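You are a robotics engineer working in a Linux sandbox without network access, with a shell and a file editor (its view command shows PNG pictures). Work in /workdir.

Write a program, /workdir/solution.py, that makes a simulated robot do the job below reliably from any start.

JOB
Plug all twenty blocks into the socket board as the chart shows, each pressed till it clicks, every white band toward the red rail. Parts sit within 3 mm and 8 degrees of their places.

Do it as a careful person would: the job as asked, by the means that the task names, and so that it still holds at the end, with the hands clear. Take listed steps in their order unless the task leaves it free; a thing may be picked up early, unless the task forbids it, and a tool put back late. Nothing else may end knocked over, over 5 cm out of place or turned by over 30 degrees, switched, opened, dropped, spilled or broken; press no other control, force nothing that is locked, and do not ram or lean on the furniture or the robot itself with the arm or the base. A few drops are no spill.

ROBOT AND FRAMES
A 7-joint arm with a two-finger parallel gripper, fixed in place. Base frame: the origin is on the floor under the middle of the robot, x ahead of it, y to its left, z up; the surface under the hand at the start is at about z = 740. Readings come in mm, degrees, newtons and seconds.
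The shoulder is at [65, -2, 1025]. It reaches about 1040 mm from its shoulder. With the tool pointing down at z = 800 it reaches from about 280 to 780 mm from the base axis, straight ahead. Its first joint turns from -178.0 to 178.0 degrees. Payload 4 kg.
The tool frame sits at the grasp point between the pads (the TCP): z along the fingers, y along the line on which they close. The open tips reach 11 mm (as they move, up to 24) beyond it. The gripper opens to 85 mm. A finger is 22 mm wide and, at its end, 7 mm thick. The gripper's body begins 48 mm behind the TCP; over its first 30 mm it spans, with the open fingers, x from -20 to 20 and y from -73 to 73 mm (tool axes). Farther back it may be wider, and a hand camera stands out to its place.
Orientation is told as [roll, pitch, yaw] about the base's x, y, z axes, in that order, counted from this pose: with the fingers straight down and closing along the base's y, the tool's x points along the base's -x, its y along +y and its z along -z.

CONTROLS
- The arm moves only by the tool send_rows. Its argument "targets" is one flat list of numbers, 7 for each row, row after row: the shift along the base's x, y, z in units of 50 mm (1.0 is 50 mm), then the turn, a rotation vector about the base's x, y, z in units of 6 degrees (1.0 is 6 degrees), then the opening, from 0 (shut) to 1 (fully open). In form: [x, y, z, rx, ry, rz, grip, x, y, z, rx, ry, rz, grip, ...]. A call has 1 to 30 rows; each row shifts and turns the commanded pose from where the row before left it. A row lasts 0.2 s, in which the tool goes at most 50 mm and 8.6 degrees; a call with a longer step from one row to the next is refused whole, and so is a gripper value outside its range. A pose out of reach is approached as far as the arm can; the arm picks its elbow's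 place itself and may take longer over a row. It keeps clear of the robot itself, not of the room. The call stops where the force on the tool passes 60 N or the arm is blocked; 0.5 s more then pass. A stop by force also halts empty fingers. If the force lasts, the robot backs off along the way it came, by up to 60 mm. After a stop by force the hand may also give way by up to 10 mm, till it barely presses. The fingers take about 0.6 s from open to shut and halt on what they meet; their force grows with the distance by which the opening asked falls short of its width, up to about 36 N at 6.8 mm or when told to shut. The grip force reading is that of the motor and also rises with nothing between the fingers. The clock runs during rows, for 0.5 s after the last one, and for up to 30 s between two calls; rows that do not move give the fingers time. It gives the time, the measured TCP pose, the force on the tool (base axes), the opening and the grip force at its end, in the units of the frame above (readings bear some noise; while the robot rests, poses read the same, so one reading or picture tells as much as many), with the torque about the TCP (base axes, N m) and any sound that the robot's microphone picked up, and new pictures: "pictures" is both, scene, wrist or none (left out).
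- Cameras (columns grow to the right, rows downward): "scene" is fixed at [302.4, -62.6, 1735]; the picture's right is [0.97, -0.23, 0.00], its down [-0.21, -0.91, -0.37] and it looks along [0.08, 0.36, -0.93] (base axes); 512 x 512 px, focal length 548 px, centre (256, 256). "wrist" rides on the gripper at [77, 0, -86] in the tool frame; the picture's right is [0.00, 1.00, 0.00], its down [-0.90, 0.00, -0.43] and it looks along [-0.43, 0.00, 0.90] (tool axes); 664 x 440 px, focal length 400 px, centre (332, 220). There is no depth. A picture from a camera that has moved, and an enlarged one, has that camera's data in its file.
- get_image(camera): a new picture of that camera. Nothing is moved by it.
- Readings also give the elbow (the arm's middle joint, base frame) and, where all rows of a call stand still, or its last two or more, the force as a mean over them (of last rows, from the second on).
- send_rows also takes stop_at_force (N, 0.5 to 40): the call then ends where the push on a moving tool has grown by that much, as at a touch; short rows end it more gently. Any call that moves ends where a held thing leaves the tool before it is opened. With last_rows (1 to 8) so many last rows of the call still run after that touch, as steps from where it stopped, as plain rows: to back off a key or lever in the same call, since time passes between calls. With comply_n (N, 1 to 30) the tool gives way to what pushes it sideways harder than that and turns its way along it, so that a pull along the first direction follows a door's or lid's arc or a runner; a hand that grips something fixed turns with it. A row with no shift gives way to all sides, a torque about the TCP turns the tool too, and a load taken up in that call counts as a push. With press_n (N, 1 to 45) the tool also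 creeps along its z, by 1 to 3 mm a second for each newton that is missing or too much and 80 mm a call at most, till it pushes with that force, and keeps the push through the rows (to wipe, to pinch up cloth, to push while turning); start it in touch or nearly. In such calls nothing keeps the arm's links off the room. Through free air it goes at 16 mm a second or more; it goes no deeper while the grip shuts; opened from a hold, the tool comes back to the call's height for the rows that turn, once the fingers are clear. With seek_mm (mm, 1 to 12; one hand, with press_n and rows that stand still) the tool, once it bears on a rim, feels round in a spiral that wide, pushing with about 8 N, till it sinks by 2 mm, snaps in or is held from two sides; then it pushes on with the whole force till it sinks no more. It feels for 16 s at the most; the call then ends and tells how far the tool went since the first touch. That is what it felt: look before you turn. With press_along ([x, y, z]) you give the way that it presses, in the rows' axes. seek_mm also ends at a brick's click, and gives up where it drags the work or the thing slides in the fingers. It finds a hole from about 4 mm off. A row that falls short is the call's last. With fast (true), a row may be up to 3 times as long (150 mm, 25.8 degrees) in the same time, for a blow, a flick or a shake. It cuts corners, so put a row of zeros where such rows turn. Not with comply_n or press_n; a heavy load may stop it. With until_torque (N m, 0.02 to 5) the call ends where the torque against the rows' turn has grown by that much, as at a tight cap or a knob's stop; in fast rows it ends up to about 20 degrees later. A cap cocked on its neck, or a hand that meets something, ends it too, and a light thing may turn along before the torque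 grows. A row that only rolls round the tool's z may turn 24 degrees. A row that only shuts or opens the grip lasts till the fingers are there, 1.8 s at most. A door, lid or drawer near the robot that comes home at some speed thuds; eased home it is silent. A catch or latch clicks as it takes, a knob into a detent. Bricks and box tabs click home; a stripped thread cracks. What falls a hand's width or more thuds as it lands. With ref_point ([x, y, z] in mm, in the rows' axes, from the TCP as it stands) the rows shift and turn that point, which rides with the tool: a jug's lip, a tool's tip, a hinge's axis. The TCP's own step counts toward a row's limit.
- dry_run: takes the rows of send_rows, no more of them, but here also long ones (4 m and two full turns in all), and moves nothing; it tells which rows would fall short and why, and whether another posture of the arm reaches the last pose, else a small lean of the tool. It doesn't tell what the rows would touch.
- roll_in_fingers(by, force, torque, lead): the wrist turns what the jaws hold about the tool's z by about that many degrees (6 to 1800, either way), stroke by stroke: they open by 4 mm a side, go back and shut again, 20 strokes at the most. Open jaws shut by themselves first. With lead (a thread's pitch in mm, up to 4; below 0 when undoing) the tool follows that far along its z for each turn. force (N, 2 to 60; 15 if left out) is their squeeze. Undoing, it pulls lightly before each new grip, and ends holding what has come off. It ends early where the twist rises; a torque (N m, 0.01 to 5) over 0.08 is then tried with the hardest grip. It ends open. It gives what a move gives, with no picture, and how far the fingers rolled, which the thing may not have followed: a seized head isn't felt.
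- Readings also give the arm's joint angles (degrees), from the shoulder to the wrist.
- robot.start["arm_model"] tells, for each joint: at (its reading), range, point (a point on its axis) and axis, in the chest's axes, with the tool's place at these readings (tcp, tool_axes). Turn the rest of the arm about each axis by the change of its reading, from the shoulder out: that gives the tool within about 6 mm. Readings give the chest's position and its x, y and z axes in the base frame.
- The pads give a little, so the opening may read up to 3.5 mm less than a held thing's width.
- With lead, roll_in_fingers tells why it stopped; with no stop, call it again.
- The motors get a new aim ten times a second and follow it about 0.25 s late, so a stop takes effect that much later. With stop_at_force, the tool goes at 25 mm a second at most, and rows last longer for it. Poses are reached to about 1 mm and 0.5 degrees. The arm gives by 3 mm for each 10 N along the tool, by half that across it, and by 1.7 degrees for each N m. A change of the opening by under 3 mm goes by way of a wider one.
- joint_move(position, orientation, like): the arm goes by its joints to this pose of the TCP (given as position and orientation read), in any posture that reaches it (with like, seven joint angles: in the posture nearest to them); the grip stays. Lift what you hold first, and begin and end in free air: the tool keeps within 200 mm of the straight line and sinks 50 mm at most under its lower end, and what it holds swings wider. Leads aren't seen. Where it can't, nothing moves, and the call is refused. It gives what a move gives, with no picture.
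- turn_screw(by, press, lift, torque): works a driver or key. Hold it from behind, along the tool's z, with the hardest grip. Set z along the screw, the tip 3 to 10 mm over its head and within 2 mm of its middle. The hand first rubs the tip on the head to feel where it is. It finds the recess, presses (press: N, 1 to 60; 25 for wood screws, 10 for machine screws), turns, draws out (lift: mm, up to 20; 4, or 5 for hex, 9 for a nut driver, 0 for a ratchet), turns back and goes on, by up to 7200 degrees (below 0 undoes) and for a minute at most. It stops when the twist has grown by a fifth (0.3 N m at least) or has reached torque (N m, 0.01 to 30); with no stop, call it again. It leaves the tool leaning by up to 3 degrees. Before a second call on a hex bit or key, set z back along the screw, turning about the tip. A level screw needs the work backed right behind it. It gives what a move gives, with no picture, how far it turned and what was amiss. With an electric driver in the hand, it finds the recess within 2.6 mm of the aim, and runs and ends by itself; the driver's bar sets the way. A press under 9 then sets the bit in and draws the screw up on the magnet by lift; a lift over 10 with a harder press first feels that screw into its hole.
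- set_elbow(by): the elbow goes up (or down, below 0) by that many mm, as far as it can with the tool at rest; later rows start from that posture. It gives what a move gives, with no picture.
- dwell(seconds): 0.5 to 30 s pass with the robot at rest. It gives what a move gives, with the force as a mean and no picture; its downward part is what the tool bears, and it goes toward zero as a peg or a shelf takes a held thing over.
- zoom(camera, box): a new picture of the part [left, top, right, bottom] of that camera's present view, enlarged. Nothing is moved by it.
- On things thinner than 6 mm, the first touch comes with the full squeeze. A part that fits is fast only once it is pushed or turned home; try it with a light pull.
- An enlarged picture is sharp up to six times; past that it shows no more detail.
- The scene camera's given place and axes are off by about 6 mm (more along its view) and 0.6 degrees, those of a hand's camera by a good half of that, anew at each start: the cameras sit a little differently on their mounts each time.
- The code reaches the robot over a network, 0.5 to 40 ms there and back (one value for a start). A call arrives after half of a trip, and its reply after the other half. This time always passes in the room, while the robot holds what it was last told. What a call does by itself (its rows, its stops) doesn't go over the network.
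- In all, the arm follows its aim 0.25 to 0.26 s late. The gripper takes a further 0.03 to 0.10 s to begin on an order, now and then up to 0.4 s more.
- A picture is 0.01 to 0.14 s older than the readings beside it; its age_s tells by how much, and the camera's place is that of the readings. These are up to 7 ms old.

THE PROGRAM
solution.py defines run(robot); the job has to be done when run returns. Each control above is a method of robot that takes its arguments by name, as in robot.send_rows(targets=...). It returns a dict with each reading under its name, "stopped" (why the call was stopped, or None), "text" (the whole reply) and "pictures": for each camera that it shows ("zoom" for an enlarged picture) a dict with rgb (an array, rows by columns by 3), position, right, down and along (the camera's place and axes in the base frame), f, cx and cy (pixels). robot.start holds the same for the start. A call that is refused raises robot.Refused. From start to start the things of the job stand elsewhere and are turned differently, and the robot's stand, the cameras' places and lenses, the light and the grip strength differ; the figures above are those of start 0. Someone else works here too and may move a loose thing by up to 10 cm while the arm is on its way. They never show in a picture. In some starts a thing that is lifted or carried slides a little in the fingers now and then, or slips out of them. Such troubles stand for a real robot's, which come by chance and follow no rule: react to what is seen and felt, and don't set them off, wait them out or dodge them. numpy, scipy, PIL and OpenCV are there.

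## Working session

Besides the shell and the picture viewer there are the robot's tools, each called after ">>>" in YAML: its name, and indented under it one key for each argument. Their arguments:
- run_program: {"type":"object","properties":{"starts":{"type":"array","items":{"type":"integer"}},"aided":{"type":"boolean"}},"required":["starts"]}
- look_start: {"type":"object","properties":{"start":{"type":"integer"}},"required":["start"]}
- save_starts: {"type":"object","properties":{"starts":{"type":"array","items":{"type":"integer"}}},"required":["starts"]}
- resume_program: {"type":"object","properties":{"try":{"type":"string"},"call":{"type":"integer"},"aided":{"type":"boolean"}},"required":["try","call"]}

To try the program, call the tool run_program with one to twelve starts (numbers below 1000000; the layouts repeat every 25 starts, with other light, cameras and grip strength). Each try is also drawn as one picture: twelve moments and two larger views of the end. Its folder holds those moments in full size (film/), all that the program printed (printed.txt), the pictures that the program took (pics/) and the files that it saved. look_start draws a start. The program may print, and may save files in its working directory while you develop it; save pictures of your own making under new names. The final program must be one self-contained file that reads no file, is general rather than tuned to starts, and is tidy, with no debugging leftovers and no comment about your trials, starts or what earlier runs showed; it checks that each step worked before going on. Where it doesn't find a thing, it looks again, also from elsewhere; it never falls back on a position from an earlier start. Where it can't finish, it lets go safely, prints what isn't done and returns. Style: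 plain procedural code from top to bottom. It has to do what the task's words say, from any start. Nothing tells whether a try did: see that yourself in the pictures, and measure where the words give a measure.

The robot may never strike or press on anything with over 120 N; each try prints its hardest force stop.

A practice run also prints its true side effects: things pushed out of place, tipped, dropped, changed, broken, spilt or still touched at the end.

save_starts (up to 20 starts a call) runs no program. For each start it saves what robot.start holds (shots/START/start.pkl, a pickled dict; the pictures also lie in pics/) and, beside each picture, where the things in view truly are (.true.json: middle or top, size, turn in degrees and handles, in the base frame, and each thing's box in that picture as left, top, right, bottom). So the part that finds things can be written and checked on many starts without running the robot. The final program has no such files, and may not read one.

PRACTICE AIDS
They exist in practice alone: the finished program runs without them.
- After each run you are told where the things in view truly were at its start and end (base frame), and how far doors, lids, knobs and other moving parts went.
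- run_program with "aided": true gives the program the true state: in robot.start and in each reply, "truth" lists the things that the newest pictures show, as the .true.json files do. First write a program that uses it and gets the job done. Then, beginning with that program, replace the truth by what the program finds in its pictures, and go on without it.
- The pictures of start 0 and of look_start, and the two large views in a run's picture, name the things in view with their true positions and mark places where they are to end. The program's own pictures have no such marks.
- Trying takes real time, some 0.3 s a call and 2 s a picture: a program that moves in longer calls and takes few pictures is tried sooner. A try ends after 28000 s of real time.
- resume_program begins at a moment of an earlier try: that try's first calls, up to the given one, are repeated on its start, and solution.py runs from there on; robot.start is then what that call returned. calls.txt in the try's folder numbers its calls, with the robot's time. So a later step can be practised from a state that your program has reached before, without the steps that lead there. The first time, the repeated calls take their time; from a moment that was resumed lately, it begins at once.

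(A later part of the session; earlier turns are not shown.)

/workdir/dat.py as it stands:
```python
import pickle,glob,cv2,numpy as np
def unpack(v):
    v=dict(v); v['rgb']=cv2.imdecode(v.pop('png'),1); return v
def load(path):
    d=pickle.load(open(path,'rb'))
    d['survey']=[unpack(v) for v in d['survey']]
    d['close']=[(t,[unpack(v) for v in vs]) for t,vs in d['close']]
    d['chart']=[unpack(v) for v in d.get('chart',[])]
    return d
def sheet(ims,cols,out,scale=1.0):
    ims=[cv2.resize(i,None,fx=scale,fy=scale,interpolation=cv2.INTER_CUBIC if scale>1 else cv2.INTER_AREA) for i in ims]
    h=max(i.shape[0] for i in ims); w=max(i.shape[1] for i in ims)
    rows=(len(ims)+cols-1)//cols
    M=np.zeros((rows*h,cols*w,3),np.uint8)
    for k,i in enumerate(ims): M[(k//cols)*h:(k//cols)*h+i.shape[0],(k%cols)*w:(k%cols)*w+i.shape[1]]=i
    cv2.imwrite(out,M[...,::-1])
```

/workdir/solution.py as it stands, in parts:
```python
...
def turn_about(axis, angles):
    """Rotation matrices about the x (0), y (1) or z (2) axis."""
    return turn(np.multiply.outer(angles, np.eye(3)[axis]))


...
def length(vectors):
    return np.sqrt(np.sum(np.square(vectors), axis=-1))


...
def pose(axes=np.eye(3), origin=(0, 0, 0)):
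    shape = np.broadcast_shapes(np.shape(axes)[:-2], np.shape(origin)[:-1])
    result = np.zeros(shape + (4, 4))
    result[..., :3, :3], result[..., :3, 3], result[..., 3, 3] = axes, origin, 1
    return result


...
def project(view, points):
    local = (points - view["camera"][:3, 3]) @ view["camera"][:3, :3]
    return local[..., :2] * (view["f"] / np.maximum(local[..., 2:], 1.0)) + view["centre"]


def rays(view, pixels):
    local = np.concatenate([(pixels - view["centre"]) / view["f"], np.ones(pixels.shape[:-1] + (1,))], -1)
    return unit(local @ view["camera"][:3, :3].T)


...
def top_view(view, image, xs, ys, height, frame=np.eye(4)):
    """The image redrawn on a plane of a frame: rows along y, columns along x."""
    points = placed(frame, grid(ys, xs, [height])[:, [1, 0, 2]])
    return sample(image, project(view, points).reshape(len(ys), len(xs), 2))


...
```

>>> run_program:
  starts: [100,101,102,103,104,105,106,107,108,109,110,111]
  aided: true

```text
start 100: the program ran to its end; ended at 189 s after 89 calls; force stops 0; side effects: none; picture: runs/011_start100/film.png
truly, at the start (base frame, mm): toggle block middle [650.0, 241.0, 763.0], turned -86.0 degrees; resistor block middle [625.0, 169.0, 758.0], turned -42.0 degrees; diode block middle [351.0, 457.0, 758.0], turned 138.0 degrees; red lamp block middle [322.0, 103.0, 749.0], turned 24.0 degrees; push button block middle [384.0, 158.0, 759.0], turned -158.0 degrees; link block middle [582.0, 12.0, 757.0], turned -19.0 degrees; power resistor block middle [90.0, 319.0, 749.0], turned 131.0 degrees; green lamp block middle [588.0, 369.0, 761.0], turned 19.0 degrees; toggle block middle [277.0, 584.0, 763.0], turned 44.0 degrees; dimmer block middle [425.0, 529.0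, 762.0], turned 34.0 degrees; resistor block middle [565.0, 161.0, 758.0], turned 52.0 degrees; yellow lamp block middle [101.0, 371.0, 761.0], turned 127.0 degrees; push button block middle [589.0, 117.0, 759.0], turned -62.0 degrees; diode block middle [303.0, 184.0, 758.0], turned 151.0 degrees; link block middle [230.0, 247.0, 757.0], turned -155.0 degrees; buzzer block middle [158.0, 450.0, 760.0], turned 129.0 degrees
truly, at the end (base frame, mm): toggle block middle [650.0, 241.0, 763.0], turned -86.0 degrees; resistor block middle [625.0, 169.0, 758.0], turned -42.0 degrees; diode block middle [351.0, 457.0, 758.0], turned 138.0 degrees; red lamp block middle [322.0, 103.0, 749.0], turned 24.0 degrees; push button block middle [384.0, 158.0, 759.0], turned -158.0 degrees; link block middle [582.0, 12.0, 757.0], turned -19.0 degrees; power resistor block middle [90.0, 319.0, 749.0], turned 131.0 degrees; green lamp block middle [588.0, 369.0, 761.0], turned 19.0 degrees; toggle block middle [277.0, 584.0, 763.0], turned 44.0 degrees; dimmer block middle [425.0, 529.0, 762.0], turned 34.0 degrees; resistor block middle [565.0, 161.0, 758.0], turned 52.0 degrees; yellow lamp block middle [101.0, 371.0, 761.0], turned 127.0 degrees; push button block middle [589.0, 117.0, 759.0], turned -62.0 degrees; diode block middle [303.0, 184.0, 758.0], turned 151.0 degrees; link block middle [230.0, 247.0, 757.0], turned -155.0 degrees; buzzer block middle [158.0, 450.0, 760.0], turned 129.0 degrees

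start 101: the program ran to its end; ended at 158 s after 91 calls; force stops 0; side effects: none; picture: runs/011_start101/film.png
truly, at the start (base frame, mm): toggle block middle [384.0, 159.0, 763.0], turned -108.0 degrees; resistor block middle [615.0, 66.0, 758.0], turned 111.0 degrees; diode block middle [290.0, 240.0, 758.0], turned 176.0 degrees; red lamp block middle [703.0, 228.0, 761.0], turned -116.0 degrees; push button block middle [535.0, 17.0, 759.0], turned 146.0 degrees; link block middle [553.0, 247.0, 757.0], turned -21.0 degrees; power resistor block middle [193.0, 301.0, 760.0], turned 170.0 degrees; green lamp block middle [620.0, 183.0, 763.0], turned -120.0 degrees; dimmer block middle [359.0, 219.0, 762.0], turned 12.0 degrees; resistor block middle [639.0, 119.0, 758.0], turned 160.0 degrees; push button block middle [765.0, 236.0, 759.0], turned 39.0 degrees; diode block middle [520.0, 199.0, 760.0], turned 124.0 degrees; link block middle [491.0, 39.0, 757.0], turned -141.0 degrees; buzzer block middle [490.0, 506.0, 760.0], turned 71.0 degrees; light sensor block middle [640.0, 359.0, 757.0], turned -38.0 degrees; power resistor block middle [310.0, 346.0, 753.0], turned 135.0 degrees
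truly, at the end (base frame, mm): toggle block middle [384.0, 159.0, 763.0], turned -108.0 degrees; resistor block middle [615.0, 66.0, 758.0], turned 111.0 degrees; diode block middle [290.0, 240.0, 758.0], turned 176.0 degrees; red lamp block middle [703.0, 228.0, 761.0], turned -116.0 degrees; push button block middle [535.0, 17.0, 759.0], turned 146.0 degrees; link block middle [553.0, 247.0, 757.0], turned -21.0 degrees; power resistor block middle [193.0, 301.0, 760.0], turned 170.0 degrees; green lamp block middle [620.0, 183.0, 763.0], turned -120.0 degrees; toggle block middle [190.0, 426.0, 763.0], turned -129.0 degrees; dimmer block middle [359.0, 219.0, 762.0], turned 12.0 degrees; resistor block middle [639.0, 119.0, 758.0], turned 160.0 degrees; yellow lamp block middle [152.0, 360.0, 761.0], turned -130.0 degrees; push button block middle [765.0, 236.0, 759.0], turned 39.0 degrees; diode block middle [520.0, 199.0, 760.0], turned 124.0 degrees; link block middle [491.0, 39.0, 757.0], turned -141.0 degrees; buzzer block middle [490.0, 506.0, 760.0], turned 71.0 degrees

start 102: the program ran to its end; ended at 160 s after 88 calls; force stops 0; side effects: none; picture: runs/011_start102/film.png
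truly, at the start (base frame, mm): toggle block middle [310.0, 363.0, 749.0], turned 175.0 degrees; resistor block middle [561.0, 120.0, 758.0], turned 84.0 degrees; diode block middle [434.0, 728.0, 758.0], turned -41.0 degrees; red lamp block middle [476.0, 119.0, 761.0], turned -71.0 degrees; push button block middle [391.0, 231.0, 759.0], turned 130.0 degrees; link block middle [665.0, 193.0, 757.0], turned -64.0 degrees; power resistor block middle [159.0, 439.0, 760.0], turned -175.0 degrees; green lamp block middle [675.0, 107.0, 761.0], turned 118.0 degrees; toggle block middle [214.0, 497.0, 763.0], turned 165.0 degrees; dimmer block middle [353.0, 302.0, 749.0], turned -10.0 degrees; resistor block middle [717.0, 419.0, 756.0], turned -144.0 degrees; yellow lamp block middle [191.0, 372.0, 761.0], turned 90.0 degrees; push button block middle [343.0, 248.0, 759.0], turned 168.0 degrees; diode block middle [274.0, 351.0, 758.0], turned 43.0 degrees; link block middle [565.0, 528.0, 757.0], turned 66.0 degrees; buzzer block middle [614.0, 449.0, 760.0], turned -117.0 degrees
truly, at the end (base frame, mm): toggle block middle [310.0, 363.0, 749.0], turned 175.0 degrees; resistor block middle [561.0, 120.0, 758.0], turned 84.0 degrees; diode block middle [434.0, 728.0, 758.0], turned -41.0 degrees; red lamp block middle [476.0, 119.0, 761.0], turned -71.0 degrees; push button block middle [391.0, 231.0, 759.0], turned 130.0 degrees; link block middle [665.0, 193.0, 757.0], turned -64.0 degrees; power resistor block middle [159.0, 439.0, 760.0], turned -175.0 degrees; green lamp block middle [675.0, 107.0, 761.0], turned 118.0 degrees; toggle block middle [214.0, 497.0, 763.0], turned 165.0 degrees; dimmer block middle [353.0, 302.0, 749.0], turned -10.0 degrees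; resistor block middle [717.0, 419.0, 756.0], turned -144.0 degrees; yellow lamp block middle [191.0, 372.0, 761.0], turned 90.0 degrees; push button block middle [343.0, 248.0, 759.0], turned 168.0 degrees; diode block middle [274.0, 351.0, 758.0], turned 43.0 degrees; link block middle [565.0, 528.0, 757.0], turned 66.0 degrees; buzzer block middle [614.0, 449.0, 760.0], turned -117.0 degrees

start 103: the program ran to its end; ended at 137 s after 70 calls; force stops 0; side effects: none; picture: runs/011_start103/film.png
truly, at the start (base frame, mm): toggle block middle [607.0, 403.0, 763.0], turned 67.0 degrees; resistor block middle [551.0, 148.0, 758.0], turned 29.0 degrees; diode block middle [273.0, 498.0, 760.0], turned 135.0 degrees; red lamp block middle [241.0, 268.0, 761.0], turned -144.0 degrees; push button block middle [613.0, 156.0, 759.0], turned 138.0 degrees; link block middle [808.0, 337.0, 757.0], turned -130.0 degrees; power resistor block middle [531.0, 502.0, 760.0], turned 41.0 degrees; green lamp block middle [449.0, 80.0, 761.0], turned 15.0 degrees; toggle block middle [289.0, 241.0, 763.0], turned -72.0 degrees; dimmer block middle [152.0, 373.0, 762.0], turned -175.0 degrees; resistor block middle [656.0, 71.0, 758.0], turned 97.0 degrees; yellow lamp block middle [292.0, 597.0, 761.0], turned 63.0 degrees; push button block middle [430.0, 151.0, 761.0], turned -45.0 degrees; diode block middle [329.0, 212.0, 758.0], turned 107.0 degrees; link block middle [459.0, 566.0, 757.0], turned -39.0 degrees; buzzer block middle [358.0, 465.0, 760.0], turned 145.0 degrees
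truly, at the end (base frame, mm): toggle block middle [607.0, 403.0, 763.0], turned 67.0 degrees; resistor block middle [551.0, 148.0, 758.0], turned 29.0 degrees; diode block middle [273.0, 498.0, 760.0], turned 135.0 degrees; push button block middle [613.0, 156.0, 759.0], turned 138.0 degrees; link block middle [808.0, 337.0, 757.0], turned -130.0 degrees; power resistor block middle [531.0, 502.0, 760.0], turned 41.0 degrees; green lamp block middle [449.0, 80.0, 761.0], turned 15.0 degrees; resistor block middle [656.0, 71.0, 758.0], turned 97.0 degrees; yellow lamp block middle [292.0, 597.0, 761.0], turned 63.0 degrees; push button block middle [430.0, 151.0, 761.0], turned -45.0 degrees; diode block middle [329.0, 212.0, 758.0], turned 107.0 degrees; link block middle [459.0, 566.0, 757.0], turned -39.0 degrees; buzzer block middle [358.0, 465.0, 760.0], turned 145.0 degrees; light sensor block middle [624.0, 203.0, 749.0], turned 72.0 degrees; power resistor block middle [424.0, 638.0, 760.0], turned 24.0 degrees; capacitor block middle [323.0, 426.0, 764.0], turned -33.0 degrees

start 104: the program ran to its end; ended at 156 s after 74 calls; force stops 0; side effects: none; picture: runs/011_start104/film.png
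truly, at the start (base frame, mm): toggle block middle [376.0, 149.0, 763.0], turned -119.0 degrees; resistor block middle [871.0, 258.0, 758.0], turned -103.0 degrees; diode block middle [347.0, 510.0, 758.0], turned -132.0 degrees; red lamp block middle [550.0, -46.0, 761.0], turned 74.0 degrees; push button block middle [681.0, 332.0, 759.0], turned 162.0 degrees; link block middle [741.0, 158.0, 757.0], turned -142.0 degrees; power resistor block middle [198.0, 300.0, 760.0], turned 50.0 degrees; green lamp block middle [383.0, 194.0, 749.0], turned 156.0 degrees; toggle block middle [294.0, 226.0, 763.0], turned 117.0 degrees; dimmer block middle [434.0, 116.0, 762.0], turned -2.0 degrees; resistor block middle [667.0, 28.0, 758.0], turned -37.0 degrees; yellow lamp block middle [338.0, 275.0, 749.0], turned -67.0 degrees; push button block middle [546.0, 460.0, 759.0], turned -75.0 degrees; diode block middle [363.0, 232.0, 749.0], turned 3.0 degrees; link block middle [620.0, 1.0, 757.0], turned -84.0 degrees; buzzer block middle [426.0, 436.0, 762.0], turned -45.0 degrees
truly, at the end (base frame, mm): resistor block middle [871.0, 258.0, 758.0], turned -103.0 degrees; diode block middle [347.0, 510.0, 758.0], turned -132.0 degrees; red lamp block middle [550.0, -46.0, 761.0], turned 74.0 degrees; push button block middle [681.0, 332.0, 759.0], turned 162.0 degrees; link block middle [741.0, 158.0, 757.0], turned -142.0 degrees; power resistor block middle [198.0, 300.0, 760.0], turned 50.0 degrees; toggle block middle [294.0, 226.0, 763.0], turned 117.0 degrees; resistor block middle [667.0, 28.0, 758.0], turned -37.0 degrees; yellow lamp block middle [338.0, 275.0, 749.0], turned -67.0 degrees; push button block middle [546.0, 460.0, 759.0], turned -75.0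 degrees; link block middle [620.0, 1.0, 757.0], turned -84.0 degrees; buzzer block middle [426.0, 436.0, 762.0], turned -45.0 degrees; light sensor block middle [669.0, 102.0, 757.0], turned -15.0 degrees; power resistor block middle [466.0, 604.0, 760.0], turned 29.0 degrees; capacitor block middle [513.0, 536.0, 749.0], turned -145.0 degrees; bulb block middle [357.0, 354.0, 766.0], turned 34.0 degrees

start 105: the program ran to its end; ended at 200 s after 98 calls; force stops 0; side effects: none; picture: runs/011_start105/film.png
truly, at the start (base frame, mm): toggle block middle [739.0, 159.0, 763.0], turned 75.0 degrees; resistor block middle [556.0, -17.0, 758.0], turned -56.0 degrees; diode block middle [306.0, 178.0, 756.0], turned 153.0 degrees; red lamp block middle [414.0, 68.0, 761.0], turned 167.0 degrees; push button block middle [282.0, 191.0, 759.0], turned 89.0 degrees; link block middle [672.0, 78.0, 757.0], turned -98.0 degrees; power resistor block middle [329.0, 132.0, 760.0], turned 162.0 degrees; green lamp block middle [551.0, 177.0, 754.0], turned 133.0 degrees; toggle block middle [155.0, 289.0, 763.0], turned -36.0 degrees; dimmer block middle [255.0, 397.0, 762.0], turned 32.0 degrees; resistor block middle [615.0, 2.0, 758.0], turned 139.0 degrees; yellow lamp block middle [228.0, 366.0, 749.0], turned 8.0 degrees; push button block middle [583.0, 362.0, 759.0], turned -169.0 degrees; diode block middle [334.0, 299.0, 749.0], turned -45.0 degrees; link block middle [632.0, 56.0, 757.0], turned 45.0 degrees; buzzer block middle [382.0, 118.0, 760.0], turned 110.0 degrees
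truly, at the end (base frame, mm): toggle block middle [739.0, 159.0, 763.0], turned 75.0 degrees; resistor block middle [556.0, -17.0, 758.0], turned -56.0 degrees; diode block middle [306.0, 178.0, 756.0], turned 153.0 degrees; red lamp block middle [414.0, 68.0, 761.0], turned 167.0 degrees; push button block middle [282.0, 191.0, 759.0], turned 89.0 degrees; link block middle [672.0, 78.0, 757.0], turned -98.0 degrees; power resistor block middle [329.0, 132.0, 760.0], turned 162.0 degrees; green lamp block middle [551.0, 177.0, 754.0], turned 133.0 degrees; toggle block middle [155.0, 289.0, 763.0], turned -36.0 degrees; dimmer block middle [255.0, 397.0, 762.0], turned 32.0 degrees; resistor block middle [615.0, 2.0, 758.0], turned 139.0 degrees; yellow lamp block middle [228.0, 366.0, 749.0], turned 8.0 degrees; push button block middle [583.0, 362.0, 759.0], turned -169.0 degrees; diode block middle [334.0, 299.0, 749.0], turned -45.0 degrees; link block middle [632.0, 56.0, 757.0], turned 45.0 degrees; buzzer block middle [382.0, 118.0, 760.0], turned 110.0 degrees

start 106: the program ran to its end; ended at 166 s after 98 calls; force stops 0; side effects: none; picture: runs/011_start106/film.png
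truly, at the start (base frame, mm): toggle block middle [325.0, 217.0, 763.0], turned 17.0 degrees; resistor block middle [379.0, 239.0, 758.0], turned 68.0 degrees; diode block middle [236.0, 535.0, 752.0], turned -92.0 degrees; red lamp block middle [791.0, 256.0, 761.0], turned 116.0 degrees; push button block middle [604.0, 98.0, 759.0], turned -94.0 degrees; link block middle [438.0, 83.0, 757.0], turned 11.0 degrees; power resistor block middle [311.0, 287.0, 760.0], turned 57.0 degrees; green lamp block middle [678.0, 346.0, 749.0], turned -145.0 degrees; toggle block middle [167.0, 340.0, 763.0], turned -141.0 degrees; dimmer block middle [369.0, 404.0, 755.0], turned 139.0 degrees; resistor block middle [527.0, 190.0, 760.0], turned 37.0 degrees; yellow lamp block middle [325.0, 538.0, 761.0], turned -139.0 degrees; push button block middle [390.0, 132.0, 749.0], turned -170.0 degrees; diode block middle [185.0, 422.0, 758.0], turned 46.0 degrees; link block middle [725.0, 204.0, 757.0], turned -84.0 degrees; buzzer block middle [391.0, 472.0, 762.0], turned -45.0 degrees
truly, at the end (base frame, mm): toggle block middle [325.0, 217.0, 763.0], turned 17.0 degrees; resistor block middle [379.0, 239.0, 758.0], turned 68.0 degrees; diode block middle [236.0, 535.0, 752.0], turned -92.0 degrees; red lamp block middle [791.0, 256.0, 761.0], turned 116.0 degrees; push button block middle [604.0, 98.0, 759.0], turned -94.0 degrees; link block middle [438.0, 83.0, 757.0], turned 11.0 degrees; power resistor block middle [311.0, 287.0, 760.0], turned 57.0 degrees; green lamp block middle [678.0, 346.0, 749.0], turned -145.0 degrees; dimmer block middle [369.0, 404.0, 755.0], turned 139.0 degrees; resistor block middle [527.0, 190.0, 760.0], turned 37.0 degrees; yellow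 lamp block middle [325.0, 538.0, 761.0], turned -139.0 degrees; push button block middle [390.0, 132.0, 749.0], turned -170.0 degrees; diode block middle [185.0, 422.0, 758.0], turned 46.0 degrees; link block middle [725.0, 204.0, 757.0], turned -84.0 degrees; buzzer block middle [391.0, 472.0, 762.0], turned -45.0 degrees; light sensor block middle [512.0, 30.0, 757.0], turned -48.0 degrees

start 107: the program ran to its end; ended at 209 s after 109 calls; force stops 0; side effects: none; picture: runs/011_start107/film.png
truly, at the start (base frame, mm): toggle block middle [194.0, 229.0, 763.0], turned 160.0 degrees; resistor block middle [719.0, 207.0, 758.0], turned -168.0 degrees; diode block middle [121.0, 359.0, 757.0], turned -77.0 degrees; red lamp block middle [485.0, 181.0, 753.0], turned 135.0 degrees; push button block middle [260.0, 177.0, 759.0], turned -54.0 degrees; link block middle [675.0, 174.0, 757.0], turned -88.0 degrees; power resistor block middle [242.0, 269.0, 760.0], turned 84.0 degrees; green lamp block middle [555.0, 41.0, 749.0], turned 11.0 degrees; toggle block middle [372.0, 404.0, 754.0], turned -41.0 degrees; dimmer block middle [554.0, 379.0, 762.0], turned 107.0 degrees; resistor block middle [596.0, 337.0, 758.0], turned -174.0 degrees; yellow lamp block middle [236.0, 459.0, 749.0], turned -41.0 degrees; push button block middle [623.0, 112.0, 759.0], turned -14.0 degrees; diode block middle [321.0, 134.0, 758.0], turned 68.0 degrees; link block middle [670.0, 307.0, 749.0], turned 3.0 degrees; buzzer block middle [470.0, 466.0, 760.0], turned -97.0 degrees
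truly, at the end (base frame, mm): toggle block middle [194.0, 229.0, 763.0], turned 160.0 degrees; resistor block middle [719.0, 207.0, 758.0], turned -168.0 degrees; diode block middle [121.0, 359.0, 757.0], turned -77.0 degrees; red lamp block middle [485.0, 181.0, 753.0], turned 135.0 degrees; push button block middle [260.0, 177.0, 759.0], turned -54.0 degrees; link block middle [675.0, 174.0, 757.0], turned -88.0 degrees; power resistor block middle [242.0, 269.0, 760.0], turned 84.0 degrees; green lamp block middle [555.0, 41.0, 749.0], turned 11.0 degrees; toggle block middle [372.0, 404.0, 754.0], turned -41.0 degrees; dimmer block middle [554.0, 379.0, 762.0], turned 107.0 degrees; resistor block middle [596.0, 337.0, 758.0], turned -174.0 degrees; yellow lamp block middle [236.0, 459.0, 749.0], turned -41.0 degrees; push button block middle [623.0, 112.0, 759.0], turned -14.0 degrees; link block middle [670.0, 307.0, 749.0], turned 3.0 degrees; buzzer block middle [470.0, 466.0, 760.0], turned -97.0 degrees; light sensor block middle [656.0, 86.0, 749.0], turned 31.0 degrees

start 108: the program ran to its end; ended at 143 s after 85 calls; force stops 0; side effects: none; picture: runs/011_start108/film.png
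truly, at the start (base frame, mm): toggle block middle [352.0, 216.0, 763.0], turned 52.0 degrees; resistor block middle [402.0, 187.0, 758.0], turned -149.0 degrees; diode block middle [339.0, 617.0, 749.0], turned 14.0 degrees; red lamp block middle [630.0, 92.0, 761.0], turned -90.0 degrees; push button block middle [420.0, 238.0, 759.0], turned -147.0 degrees; link block middle [741.0, 208.0, 749.0], turned 148.0 degrees; power resistor block middle [212.0, 421.0, 760.0], turned 70.0 degrees; green lamp block middle [554.0, 41.0, 761.0], turned -140.0 degrees; toggle block middle [376.0, 288.0, 763.0], turned -108.0 degrees; dimmer block middle [482.0, 660.0, 762.0], turned -59.0 degrees; resistor block middle [460.0, 224.0, 749.0], turned -78.0 degrees; yellow lamp block middle [298.0, 508.0, 761.0], turned -3.0 degrees; push button block middle [721.0, 246.0, 749.0], turned 134.0 degrees; diode block middle [282.0, 296.0, 758.0], turned 52.0 degrees; link block middle [674.0, 378.0, 757.0], turned -79.0 degrees; buzzer block middle [499.0, 576.0, 761.0], turned 112.0 degrees
truly, at the end (base frame, mm): toggle block middle [352.0, 216.0, 763.0], turned 52.0 degrees; diode block middle [339.0, 617.0, 749.0], turned 14.0 degrees; red lamp block middle [630.0, 92.0, 761.0], turned -90.0 degrees; push button block middle [420.0, 238.0, 759.0], turned -147.0 degrees; link block middle [741.0, 208.0, 749.0], turned 148.0 degrees; power resistor block middle [212.0, 421.0, 760.0], turned 70.0 degrees; green lamp block middle [554.0, 41.0, 761.0], turned -140.0 degrees; toggle block middle [376.0, 288.0, 763.0], turned -108.0 degrees; dimmer block middle [482.0, 660.0, 762.0], turned -59.0 degrees; resistor block middle [460.0, 224.0, 749.0], turned -78.0 degrees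; yellow lamp block middle [298.0, 508.0, 761.0], turned -3.0 degrees; push button block middle [721.0, 246.0, 749.0], turned 134.0 degrees; diode block middle [282.0, 296.0, 758.0], turned 52.0 degrees; link block middle [674.0, 378.0, 757.0], turned -79.0 degrees; buzzer block middle [499.0, 576.0, 761.0], turned 112.0 degrees; light sensor block middle [397.0, 465.0, 759.0], turned -164.0 degrees

start 109: the program ran to its end; ended at 120 s after 67 calls; force stops 0; side effects: none; picture: runs/011_start109/film.png
truly, at the start (base frame, mm): toggle block middle [547.0, 535.0, 763.0], turned 66.0 degrees; resistor block middle [621.0, 436.0, 758.0], turned 107.0 degrees; diode block middle [304.0, 502.0, 759.0], turned 46.0 degrees; red lamp block middle [477.0, 178.0, 749.0], turned 26.0 degrees; push button block middle [558.0, 45.0, 759.0], turned 52.0 degrees; link block middle [626.0, 327.0, 757.0], turned 134.0 degrees; power resistor block middle [393.0, 605.0, 760.0], turned -172.0 degrees; green lamp block middle [710.0, 195.0, 761.0], turned 51.0 degrees; toggle block middle [261.0, 310.0, 763.0], turned 166.0 degrees; dimmer block middle [212.0, 390.0, 762.0], turned 54.0 degrees; resistor block middle [658.0, 157.0, 758.0], turned 32.0 degrees; yellow lamp block middle [470.0, 651.0, 761.0], turned -45.0 degrees; push button block middle [408.0, 211.0, 759.0], turned 124.0 degrees; diode block middle [356.0, 247.0, 758.0], turned -61.0 degrees; link block middle [598.0, 95.0, 757.0], turned 116.0 degrees; buzzer block middle [585.0, 500.0, 760.0], turned 122.0 degrees
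truly, at the end (base frame, mm): toggle block middle [547.0, 535.0, 763.0], turned 66.0 degrees; resistor block middle [621.0, 436.0, 758.0], turned 107.0 degrees; diode block middle [304.0, 502.0, 759.0], turned 46.0 degrees; red lamp block middle [477.0, 178.0, 749.0], turned 26.0 degrees; push button block middle [558.0, 45.0, 759.0], turned 52.0 degrees; link block middle [626.0, 327.0, 757.0], turned 134.0 degrees; power resistor block middle [393.0, 605.0, 760.0], turned -172.0 degrees; green lamp block middle [710.0, 195.0, 761.0], turned 51.0 degrees; toggle block middle [261.0, 310.0, 763.0], turned 166.0 degrees; dimmer block middle [212.0, 390.0, 762.0], turned 54.0 degrees; resistor block middle [658.0, 157.0, 758.0], turned 32.0 degrees; yellow lamp block middle [470.0, 651.0, 761.0], turned -45.0 degrees; push button block middle [408.0, 211.0, 759.0], turned 124.0 degrees; diode block middle [356.0, 247.0, 758.0], turned -61.0 degrees; link block middle [598.0, 95.0, 757.0], turned 116.0 degrees; buzzer block middle [585.0, 500.0, 760.0], turned 122.0 degrees

start 110: the program ran to its end; ended at 165 s after 93 calls; force stops 0; side effects: none; picture: runs/011_start110/film.png
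truly, at the start (base frame, mm): toggle block middle [294.0, 249.0, 763.0], turned 20.0 degrees; resistor block middle [674.0, 186.0, 758.0], turned -57.0 degrees; diode block middle [148.0, 338.0, 758.0], turned 49.0 degrees; red lamp block middle [436.0, 100.0, 761.0], turned 33.0 degrees; push button block middle [551.0, 73.0, 759.0], turned -48.0 degrees; link block middle [630.0, 388.0, 757.0], turned -91.0 degrees; power resistor block middle [369.0, 405.0, 753.0], turned -45.0 degrees; green lamp block middle [759.0, 310.0, 761.0], turned 148.0 degrees; toggle block middle [336.0, 214.0, 763.0], turned -108.0 degrees; dimmer block middle [279.0, 312.0, 762.0], turned 42.0 degrees; resistor block middle [616.0, 109.0, 758.0], turned -145.0 degrees; yellow lamp block middle [439.0, 610.0, 749.0], turned 1.0 degrees; push button block middle [598.0, 434.0, 759.0], turned 176.0 degrees; diode block middle [392.0, 128.0, 758.0], turned -69.0 degrees; link block middle [749.0, 210.0, 757.0], turned 178.0 degrees; buzzer block middle [391.0, 472.0, 762.0], turned -45.0 degrees
truly, at the end (base frame, mm): toggle block middle [294.0, 249.0, 763.0], turned 20.0 degrees; resistor block middle [674.0, 186.0, 758.0], turned -57.0 degrees; diode block middle [148.0, 338.0, 758.0], turned 49.0 degrees; red lamp block middle [436.0, 100.0, 761.0], turned 33.0 degrees; push button block middle [551.0, 73.0, 759.0], turned -48.0 degrees; link block middle [630.0, 388.0, 757.0], turned -91.0 degrees; power resistor block middle [369.0, 405.0, 753.0], turned -45.0 degrees; green lamp block middle [759.0, 310.0, 761.0], turned 148.0 degrees; toggle block middle [336.0, 214.0, 763.0], turned -108.0 degrees; dimmer block middle [279.0, 312.0, 762.0], turned 42.0 degrees; resistor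 block middle [616.0, 109.0, 758.0], turned -145.0 degrees; yellow lamp block middle [439.0, 610.0, 749.0], turned 1.0 degrees; push button block middle [598.0, 434.0, 759.0], turned 176.0 degrees; diode block middle [392.0, 128.0, 758.0], turned -69.0 degrees; link block middle [749.0, 210.0, 757.0], turned 178.0 degrees; buzzer block middle [391.0, 472.0, 762.0], turned -45.0 degrees

start 111: the program ran to its end; ended at 119 s after 66 calls; force stops 0; side effects: none; picture: runs/011_start111/film.png
truly, at the start (base frame, mm): toggle block middle [635.0, 10.0, 763.0], turned -172.0 degrees; resistor block middle [816.0, 287.0, 758.0], turned 132.0 degrees; diode block middle [370.0, 78.0, 758.0], turned -94.0 degrees; red lamp block middle [325.0, 178.0, 761.0], turned -85.0 degrees; push button block middle [695.0, 84.0, 749.0], turned -155.0 degrees; link block middle [602.0, -30.0, 757.0], turned 131.0 degrees; power resistor block middle [528.0, 388.0, 760.0], turned -28.0 degrees; green lamp block middle [419.0, 12.0, 749.0], turned -37.0 degrees; toggle block middle [273.0, 213.0, 763.0], turned 168.0 degrees; dimmer block middle [626.0, 291.0, 762.0], turned -71.0 degrees; resistor block middle [765.0, 214.0, 758.0], turned -149.0 degrees; yellow lamp block middle [209.0, 354.0, 761.0], turned 48.0 degrees; push button block middle [612.0, 369.0, 759.0], turned -53.0 degrees; diode block middle [249.0, 381.0, 758.0], turned -51.0 degrees; link block middle [525.0, -37.0, 757.0], turned -158.0 degrees; buzzer block middle [285.0, 431.0, 749.0], turned 4.0 degrees
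truly, at the end (base frame, mm): toggle block middle [635.0, 10.0, 763.0], turned -172.0 degrees; resistor block middle [816.0, 287.0, 758.0], turned 132.0 degrees; push button block middle [695.0, 84.0, 749.0], turned -155.0 degrees; link block middle [602.0, -30.0, 757.0], turned 131.0 degrees; power resistor block middle [528.0, 388.0, 760.0], turned -28.0 degrees; toggle block middle [273.0, 213.0, 763.0], turned 168.0 degrees; dimmer block middle [626.0, 291.0, 762.0], turned -71.0 degrees; resistor block middle [765.0, 214.0, 758.0], turned -149.0 degrees; yellow lamp block middle [209.0, 354.0, 761.0], turned 48.0 degrees; push button block middle [612.0, 369.0, 759.0], turned -53.0 degrees; diode block middle [249.0, 381.0, 758.0], turned -51.0 degrees; link block middle [525.0, -37.0, 757.0], turned -158.0 degrees; buzzer block middle [285.0, 431.0, 749.0], turned 4.0 degrees; light sensor block middle [314.0, 279.0, 757.0], turned -20.0 degrees; power resistor block middle [455.0, 519.0, 760.0], turned -39.0 degrees; capacitor block middle [353.0, 489.0, 764.0], turned -127.0 degrees
```

```bash
cd /workdir; grep -h -A0 "^cal" runs/011_start*/log.txt | awk 'NR%3==0' | cut -c1-130; grep -c False runs/011_start*/log.txt; grep chart runs/011_start100/log.txt; python3 -c "
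from dat import *
ims=[]
for s in (100,103,104,108):
    d=load(f'runs/011_start{s}/data.pkl'); ims+=[v['rgb'] for v in d['chart']]
sheet(ims,3,'v/m.png',0.8)"
```

```text
cal [396.71 332.77 740.03] [  0.     0.   -45.02] [-0.22 -1.59 -5.65] [-0.2  -0.06 -0.14] 82 9
--
cal [467.2  332.25 740.22] [  0.     0.   -45.01] [1.46 1.52 1.34] [-0.1  -0.51 -0.21] 71 11
--
cal [466.41 402.94 740.2 ] [  0.     0.   -44.99] [-4.02 -1.84 -9.65] [-0.01 -0.    0.4 ] 64 10
--
cal [431.91 368.36 740.26] [  0.     0.   -45.01] [ 1.47 -1.57  0.78] [ 0.13 -0.04 -0.05] 71 11
--
cal [501.63 296.41 739.74] [  0.     0.   -45.04] [ 0.24 -1.17  1.22] [ 0.2  -0.02 -0.03] 67 10
--
cal [466.93 262.03 740.11] [  0.     0.   -44.97] [ 0.9  -4.77  0.51] [ 0.08 -0.05  0.27] 83 9
--
cal [466.09 331.81 740.25] [  0.     0.   -45.01] [1.54 4.57 0.67] [ 0.04  0.38 -0.04] 79 10
--
cal [431.19 296.55 740.27] [  0.     0.   -45.02] [-1.41 -0.79  4.14] [0.1  0.16 0.21] 77 9
--
cal [502.56 367.49 740.17] [  0.     0.   -44.99] [ 1.55 -0.8  -2.9 ] [-0.18  0.18 -0.07] 74 10
--
cal [502.07 367.11 740.13] [  0.   0. -45.] [ 2.21  0.28 -1.15] [ 0.2  -0.22  0.15] 80 10
--
cal [466.63 332.3  739.78] [  0.     0.   -44.99] [-0.03  0.61  3.51] [ 0.3  -0.28 -0.26] 77 9
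--
cal [466.95 262.   740.26] [  0.     0.   -44.98] [-0.49 -3.3  -3.66] [ 0.07 -0.09 -0.15] 73 9
runs/011_start100/log.txt:0
runs/011_start101/log.txt:0
runs/011_start102/log.txt:0
runs/011_start103/log.txt:0
runs/011_start104/log.txt:0
runs/011_start105/log.txt:0
runs/011_start106/log.txt:0
runs/011_start107/log.txt:0
runs/011_start108/log.txt:0
runs/011_start109/log.txt:0
runs/011_start110/log.txt:0
runs/011_start111/log.txt:0
chart 100 [100.  28. 425.] [ 21.5  13.4  -2.8 129.3  37.3 -31.5 -23.1]
chart 0 [ -0.  28. 427.] [ 55.4  10.7  12.7 132.5   6.1 -27.9  -7. ]
chart -100 [-100.   27.  424.] [ 86.3  13.5  25.7 130.7 -26.3 -28.4  11.1]
```

View /workdir/v/m.png

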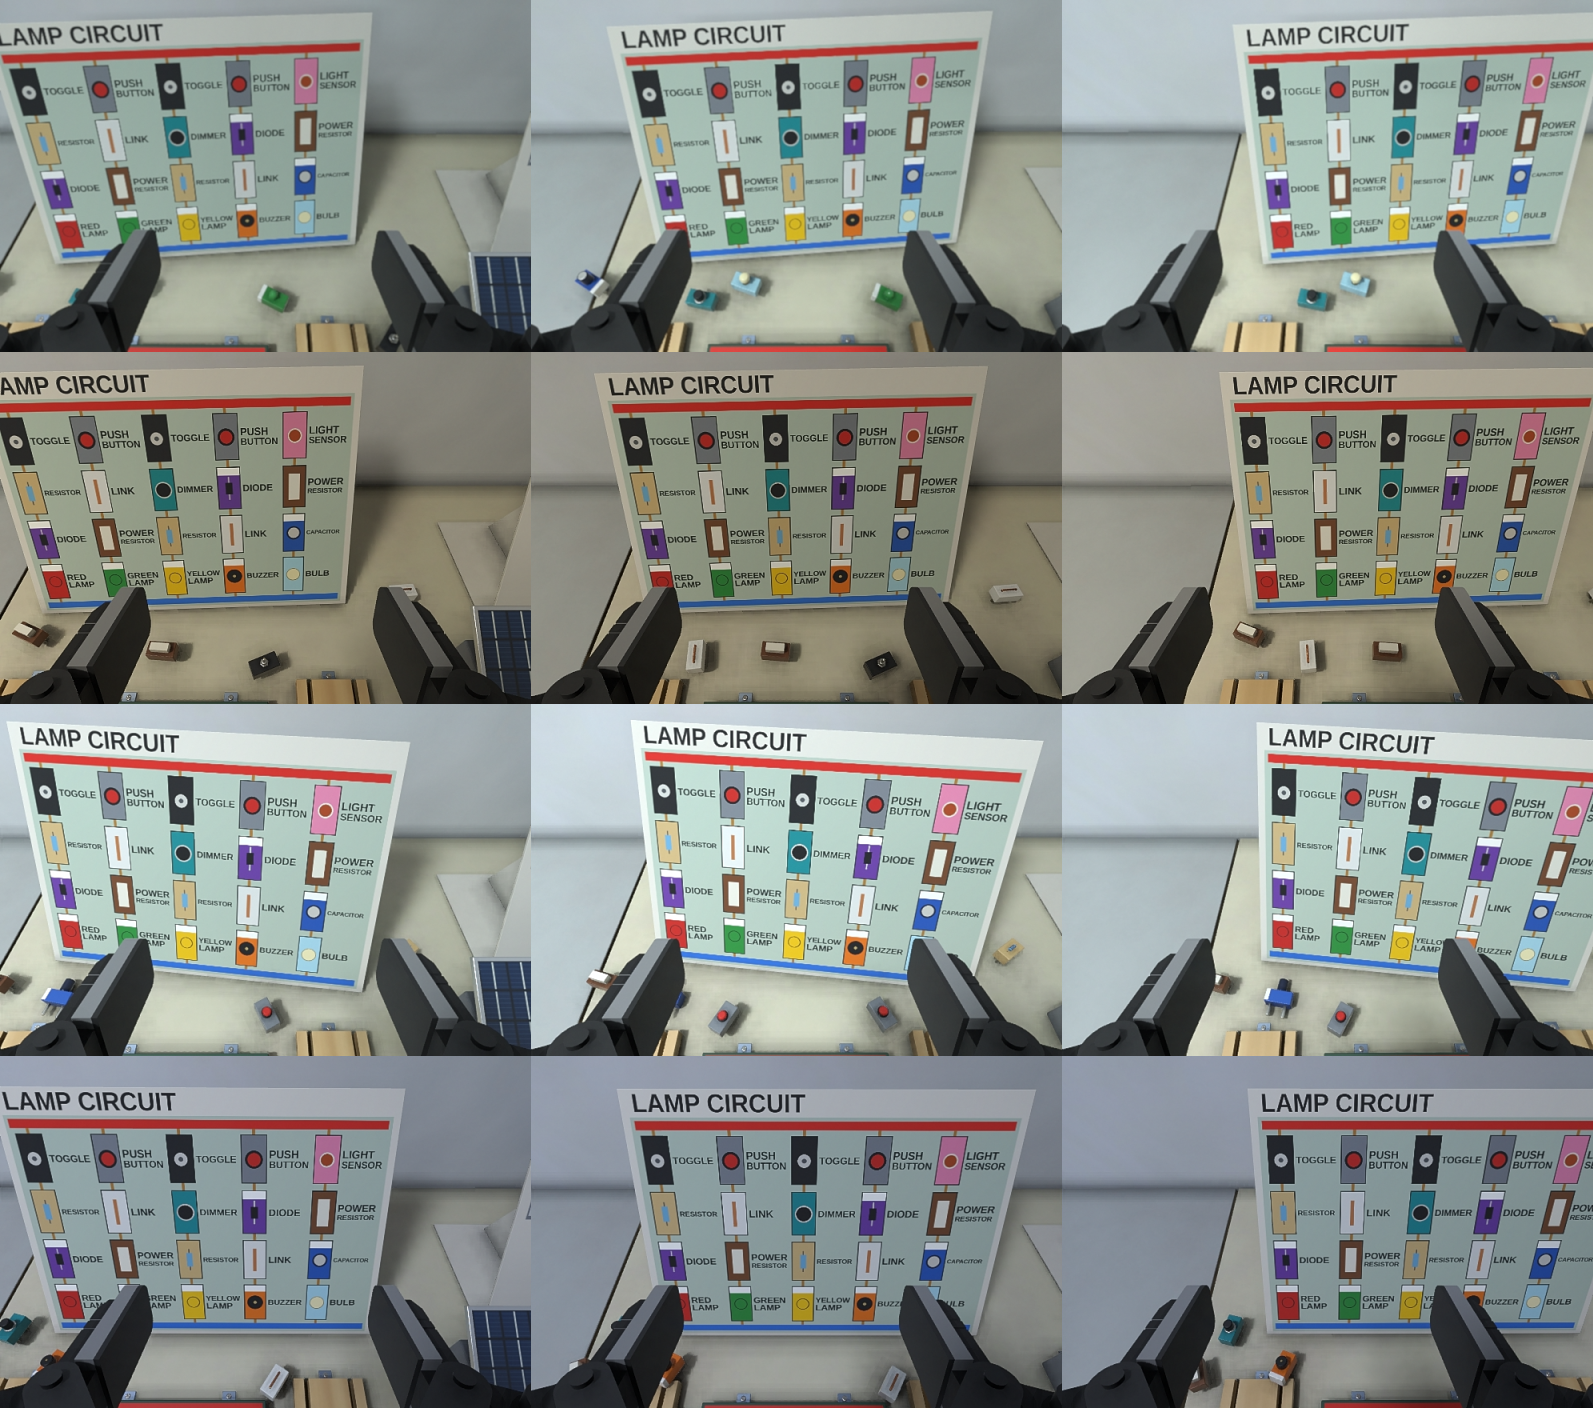

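```bash
cd /workdir; cat > chartm.py <<'E'
from solution import *
from dat import *
np.set_printoptions(suppress=True,linewidth=200,precision=2)
def tri(views,pix):
    A=np.zeros((3,3));b=np.zeros(3)
    for v,p in zip(views,pix):
        d=rays(v,np.array(p,float));M=np.eye(3)-np.outer(d,d);A+=M;b+=M@v['camera'][:3,3]
    X=np.linalg.solve(A,b)
    return X,max(length(project(v,X)-p) for v,p in zip(views,pix))
if __name__=='__main__':
  sift=cv2.SIFT_create();ims=[]
  for s in (103,104,108,101):
    d=load(f'runs/011_start{s}/data.pkl');vs=d['chart']
    f=[sift.detectAndCompute(v['rgb'],None) for v in vs]
    P=[]
    for a,b in ((0,1),(1,2),(0,2)):
        for m,n in cv2.BFMatcher().knnMatch(f[a][1],f[b][1],k=2):
            if m.distance<0.7*n.distance:
                X,e=tri([vs[a],vs[b]],[f[a][0][m.queryIdx].pt,f[b][0][m.trainIdx].pt])
                if e<0.5 and X[2]>40 and 180<X[1]<500 and abs(X[0])<240:P.append(X)
    P=np.array(P)
    fit=least_squares(lambda p:P[:,1]-p[0]-p[1]*P[:,0]-p[2]*P[:,2],[220,0,0.5],loss='cauchy',f_scale=0.5).x
    yaw=np.degrees(np.arctan(fit[1]));lean=np.degrees(np.arctan(fit[2]*np.cos(np.radians(yaw))))
    print(s,len(P),fit,yaw,lean)
    F=pose(turn_about(2,yaw)@turn_about(0,90-lean),(0,fit[0],0))
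    im=top_view(vs[1],vs[1]['rgb'],np.arange(-270,270,.6),np.arange(350,-20,-.6),0,F).copy()
    for x in range(-250,251,50): cv2.line(im,(int((x+270)/.6),0),(int((x+270)/.6),12),(255,0,0))
    for y in range(0,351,50): cv2.line(im,(0,int((350-y)/.6)),(12,int((350-y)/.6)),(255,0,0))
    ims.append(im)
  sheet(ims,2,'v/m.png')
E
python3 chartm.py
```

```text
103 582 [225.28   0.04   0.58] 2.053387333566255 30.017415684671846
104 611 [205.74  -0.11   0.58] -6.148935427870314 30.07642865689423
108 581 [191.    -0.     0.58] -0.00789556657164902 29.969317297600917
101 659 [212.58  -0.13   0.58] -7.273061337440293 29.910066541250895
```

View /workdir/v/m.png

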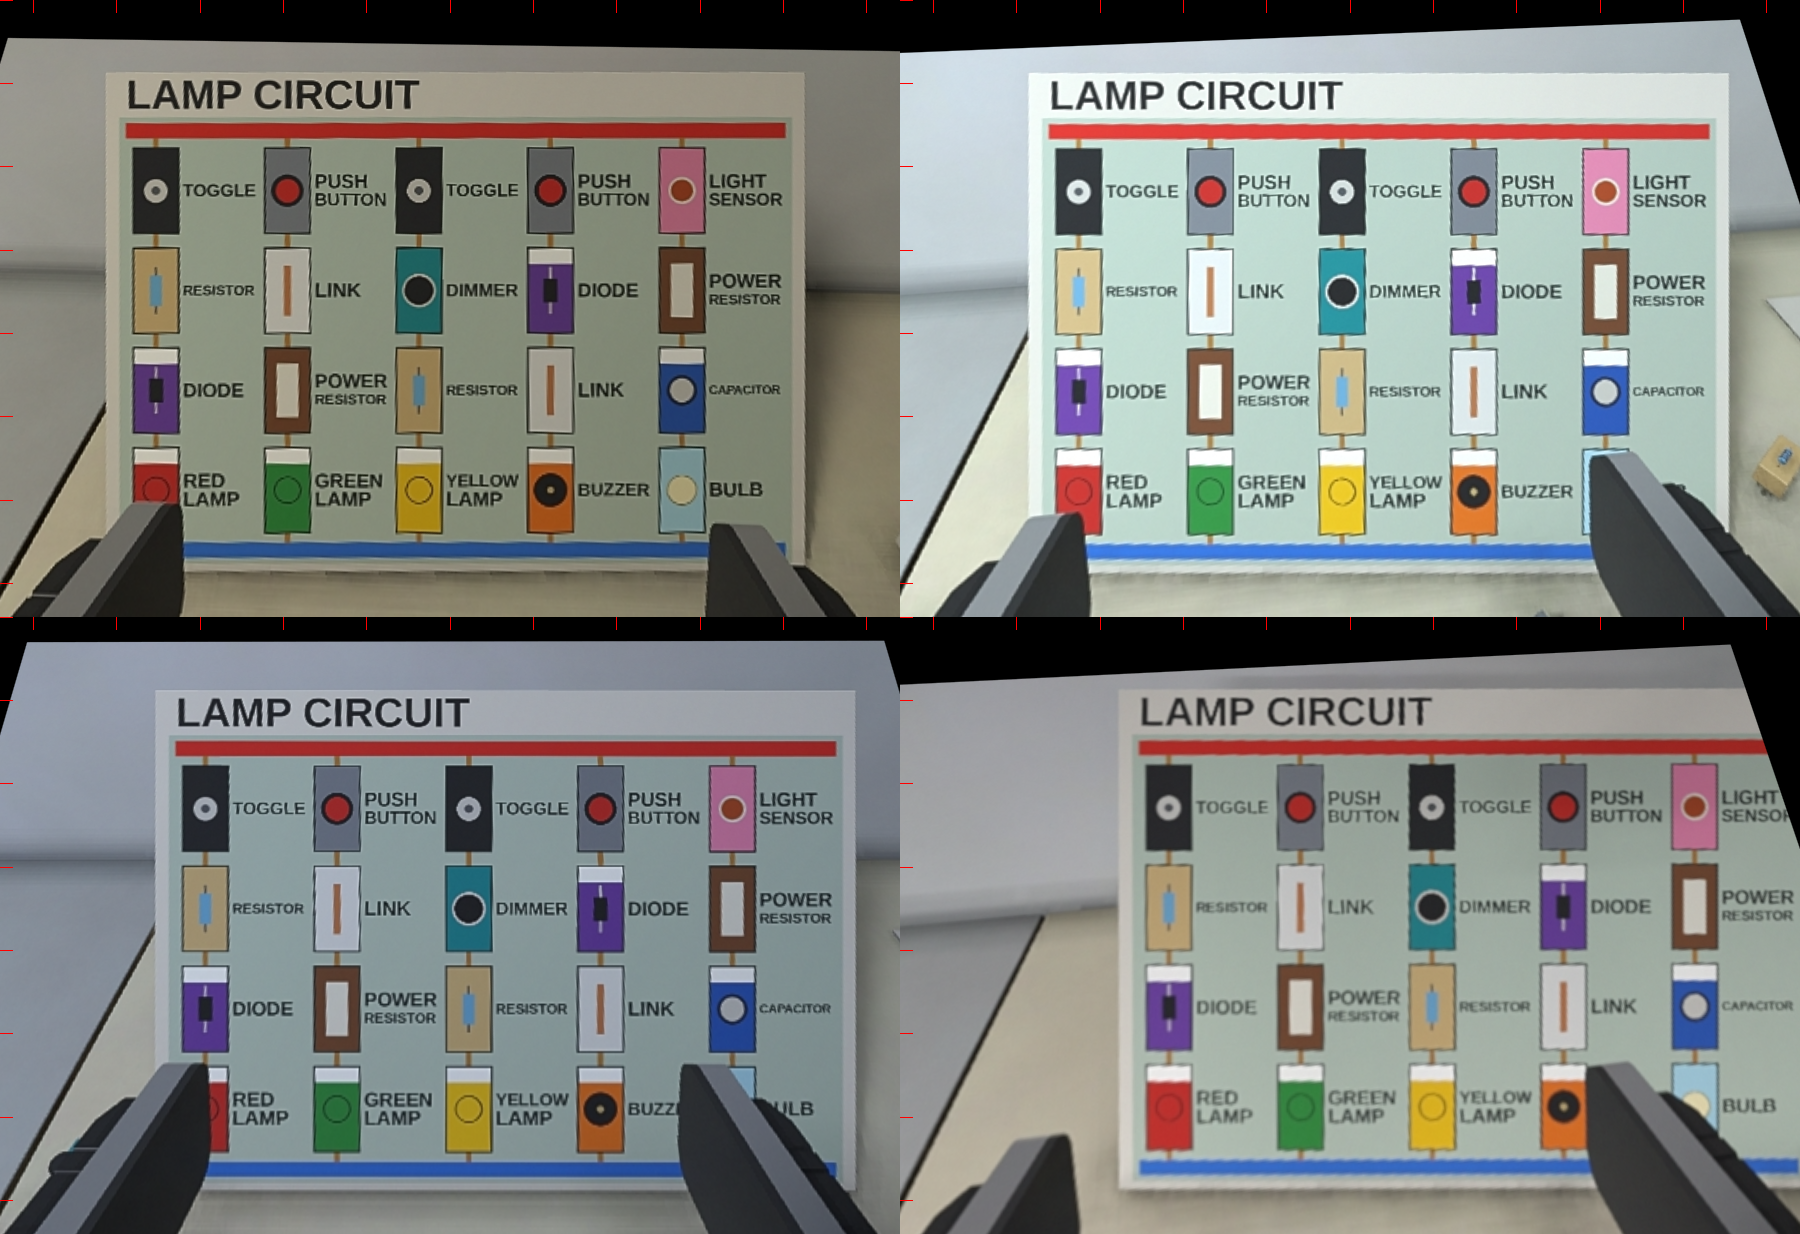

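```bash
cd /workdir; cat > m2.py <<'E'
from chartm import *
import matplotlib
sift=cv2.SIFT_create()
out=[]
for s in (103,104,108,101,105,109):
    d=load(f'runs/011_start{s}/data.pkl');vs=d['survey']+d['chart']
    f=[sift.detectAndCompute(v['rgb'],None) for v in vs]
    P=[]
    for a in range(len(vs)):
      for b in range(a):
        if not 60<length(vs[a]['camera'][:3,3]-vs[b]['camera'][:3,3])<260: continue
        for m,n in cv2.BFMatcher().knnMatch(f[a][1],f[b][1],k=2):
            if m.distance<0.7*n.distance:
                X,e=tri([vs[a],vs[b]],[f[a][0][m.queryIdx].pt,f[b][0][m.trainIdx].pt])
                if e<0.4:P.append(X)
    P=np.array(P);P=P[(P[:,2]>-10)&(P[:,2]<330)]
    im=np.full((500,900,3),255,np.uint8)
    for X in P[np.argsort(P[:,2])]:
        c=cv2.applyColorMap(np.uint8([[min(X[2]/150,1)*255 if X[2]>0 else 0]]),cv2.COLORMAP_JET)[0,0][::-1]
        cv2.circle(im,(int((X[0]+550)*.7),int((450-X[1])*.7)),2,c.tolist(),-1)
    for x in range(-500,701,100): cv2.line(im,(int((x+550)*.7),0),(int((x+550)*.7),500),(200,200,200)); cv2.putText(im,str(x),(int((x+550)*.7),495),0,.4,(0,0,0))
    for y in range(-200,401,100): cv2.line(im,(0,int((450-y)*.7)),(900,int((450-y)*.7)),(200,200,200)); cv2.putText(im,str(y),(0,int((450-y)*.7)),0,.4,(0,0,0))
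    out.append(im)
    Q=P[(P[:,0]>300)&(P[:,0]<430)&(P[:,1]>60)&(P[:,1]<230)&(P[:,2]>55)]
    print(s,len(Q),Q.min(0),Q.max(0))
sheet(out,2,'v/m.png')
E
sed -i 's/^import matplotlib//' m2.py; python3 m2.py
```

```text
103 3 [323.03  99.65  88.25] [323.04 121.82 101.11]
104 3 [323.06  98.92  87.65] [324.93  99.99  87.7 ]
108 5 [310.3   98.68  87.93] [377.98 146.06 113.78]
101 5 [320.71  98.95  88.24] [376.85 150.52 116.22]
105 6 [310.12  98.7   88.07] [379.23 168.93 126.44]
109 7 [321.37  98.6   79.28] [325.16 112.13  91.71]
```

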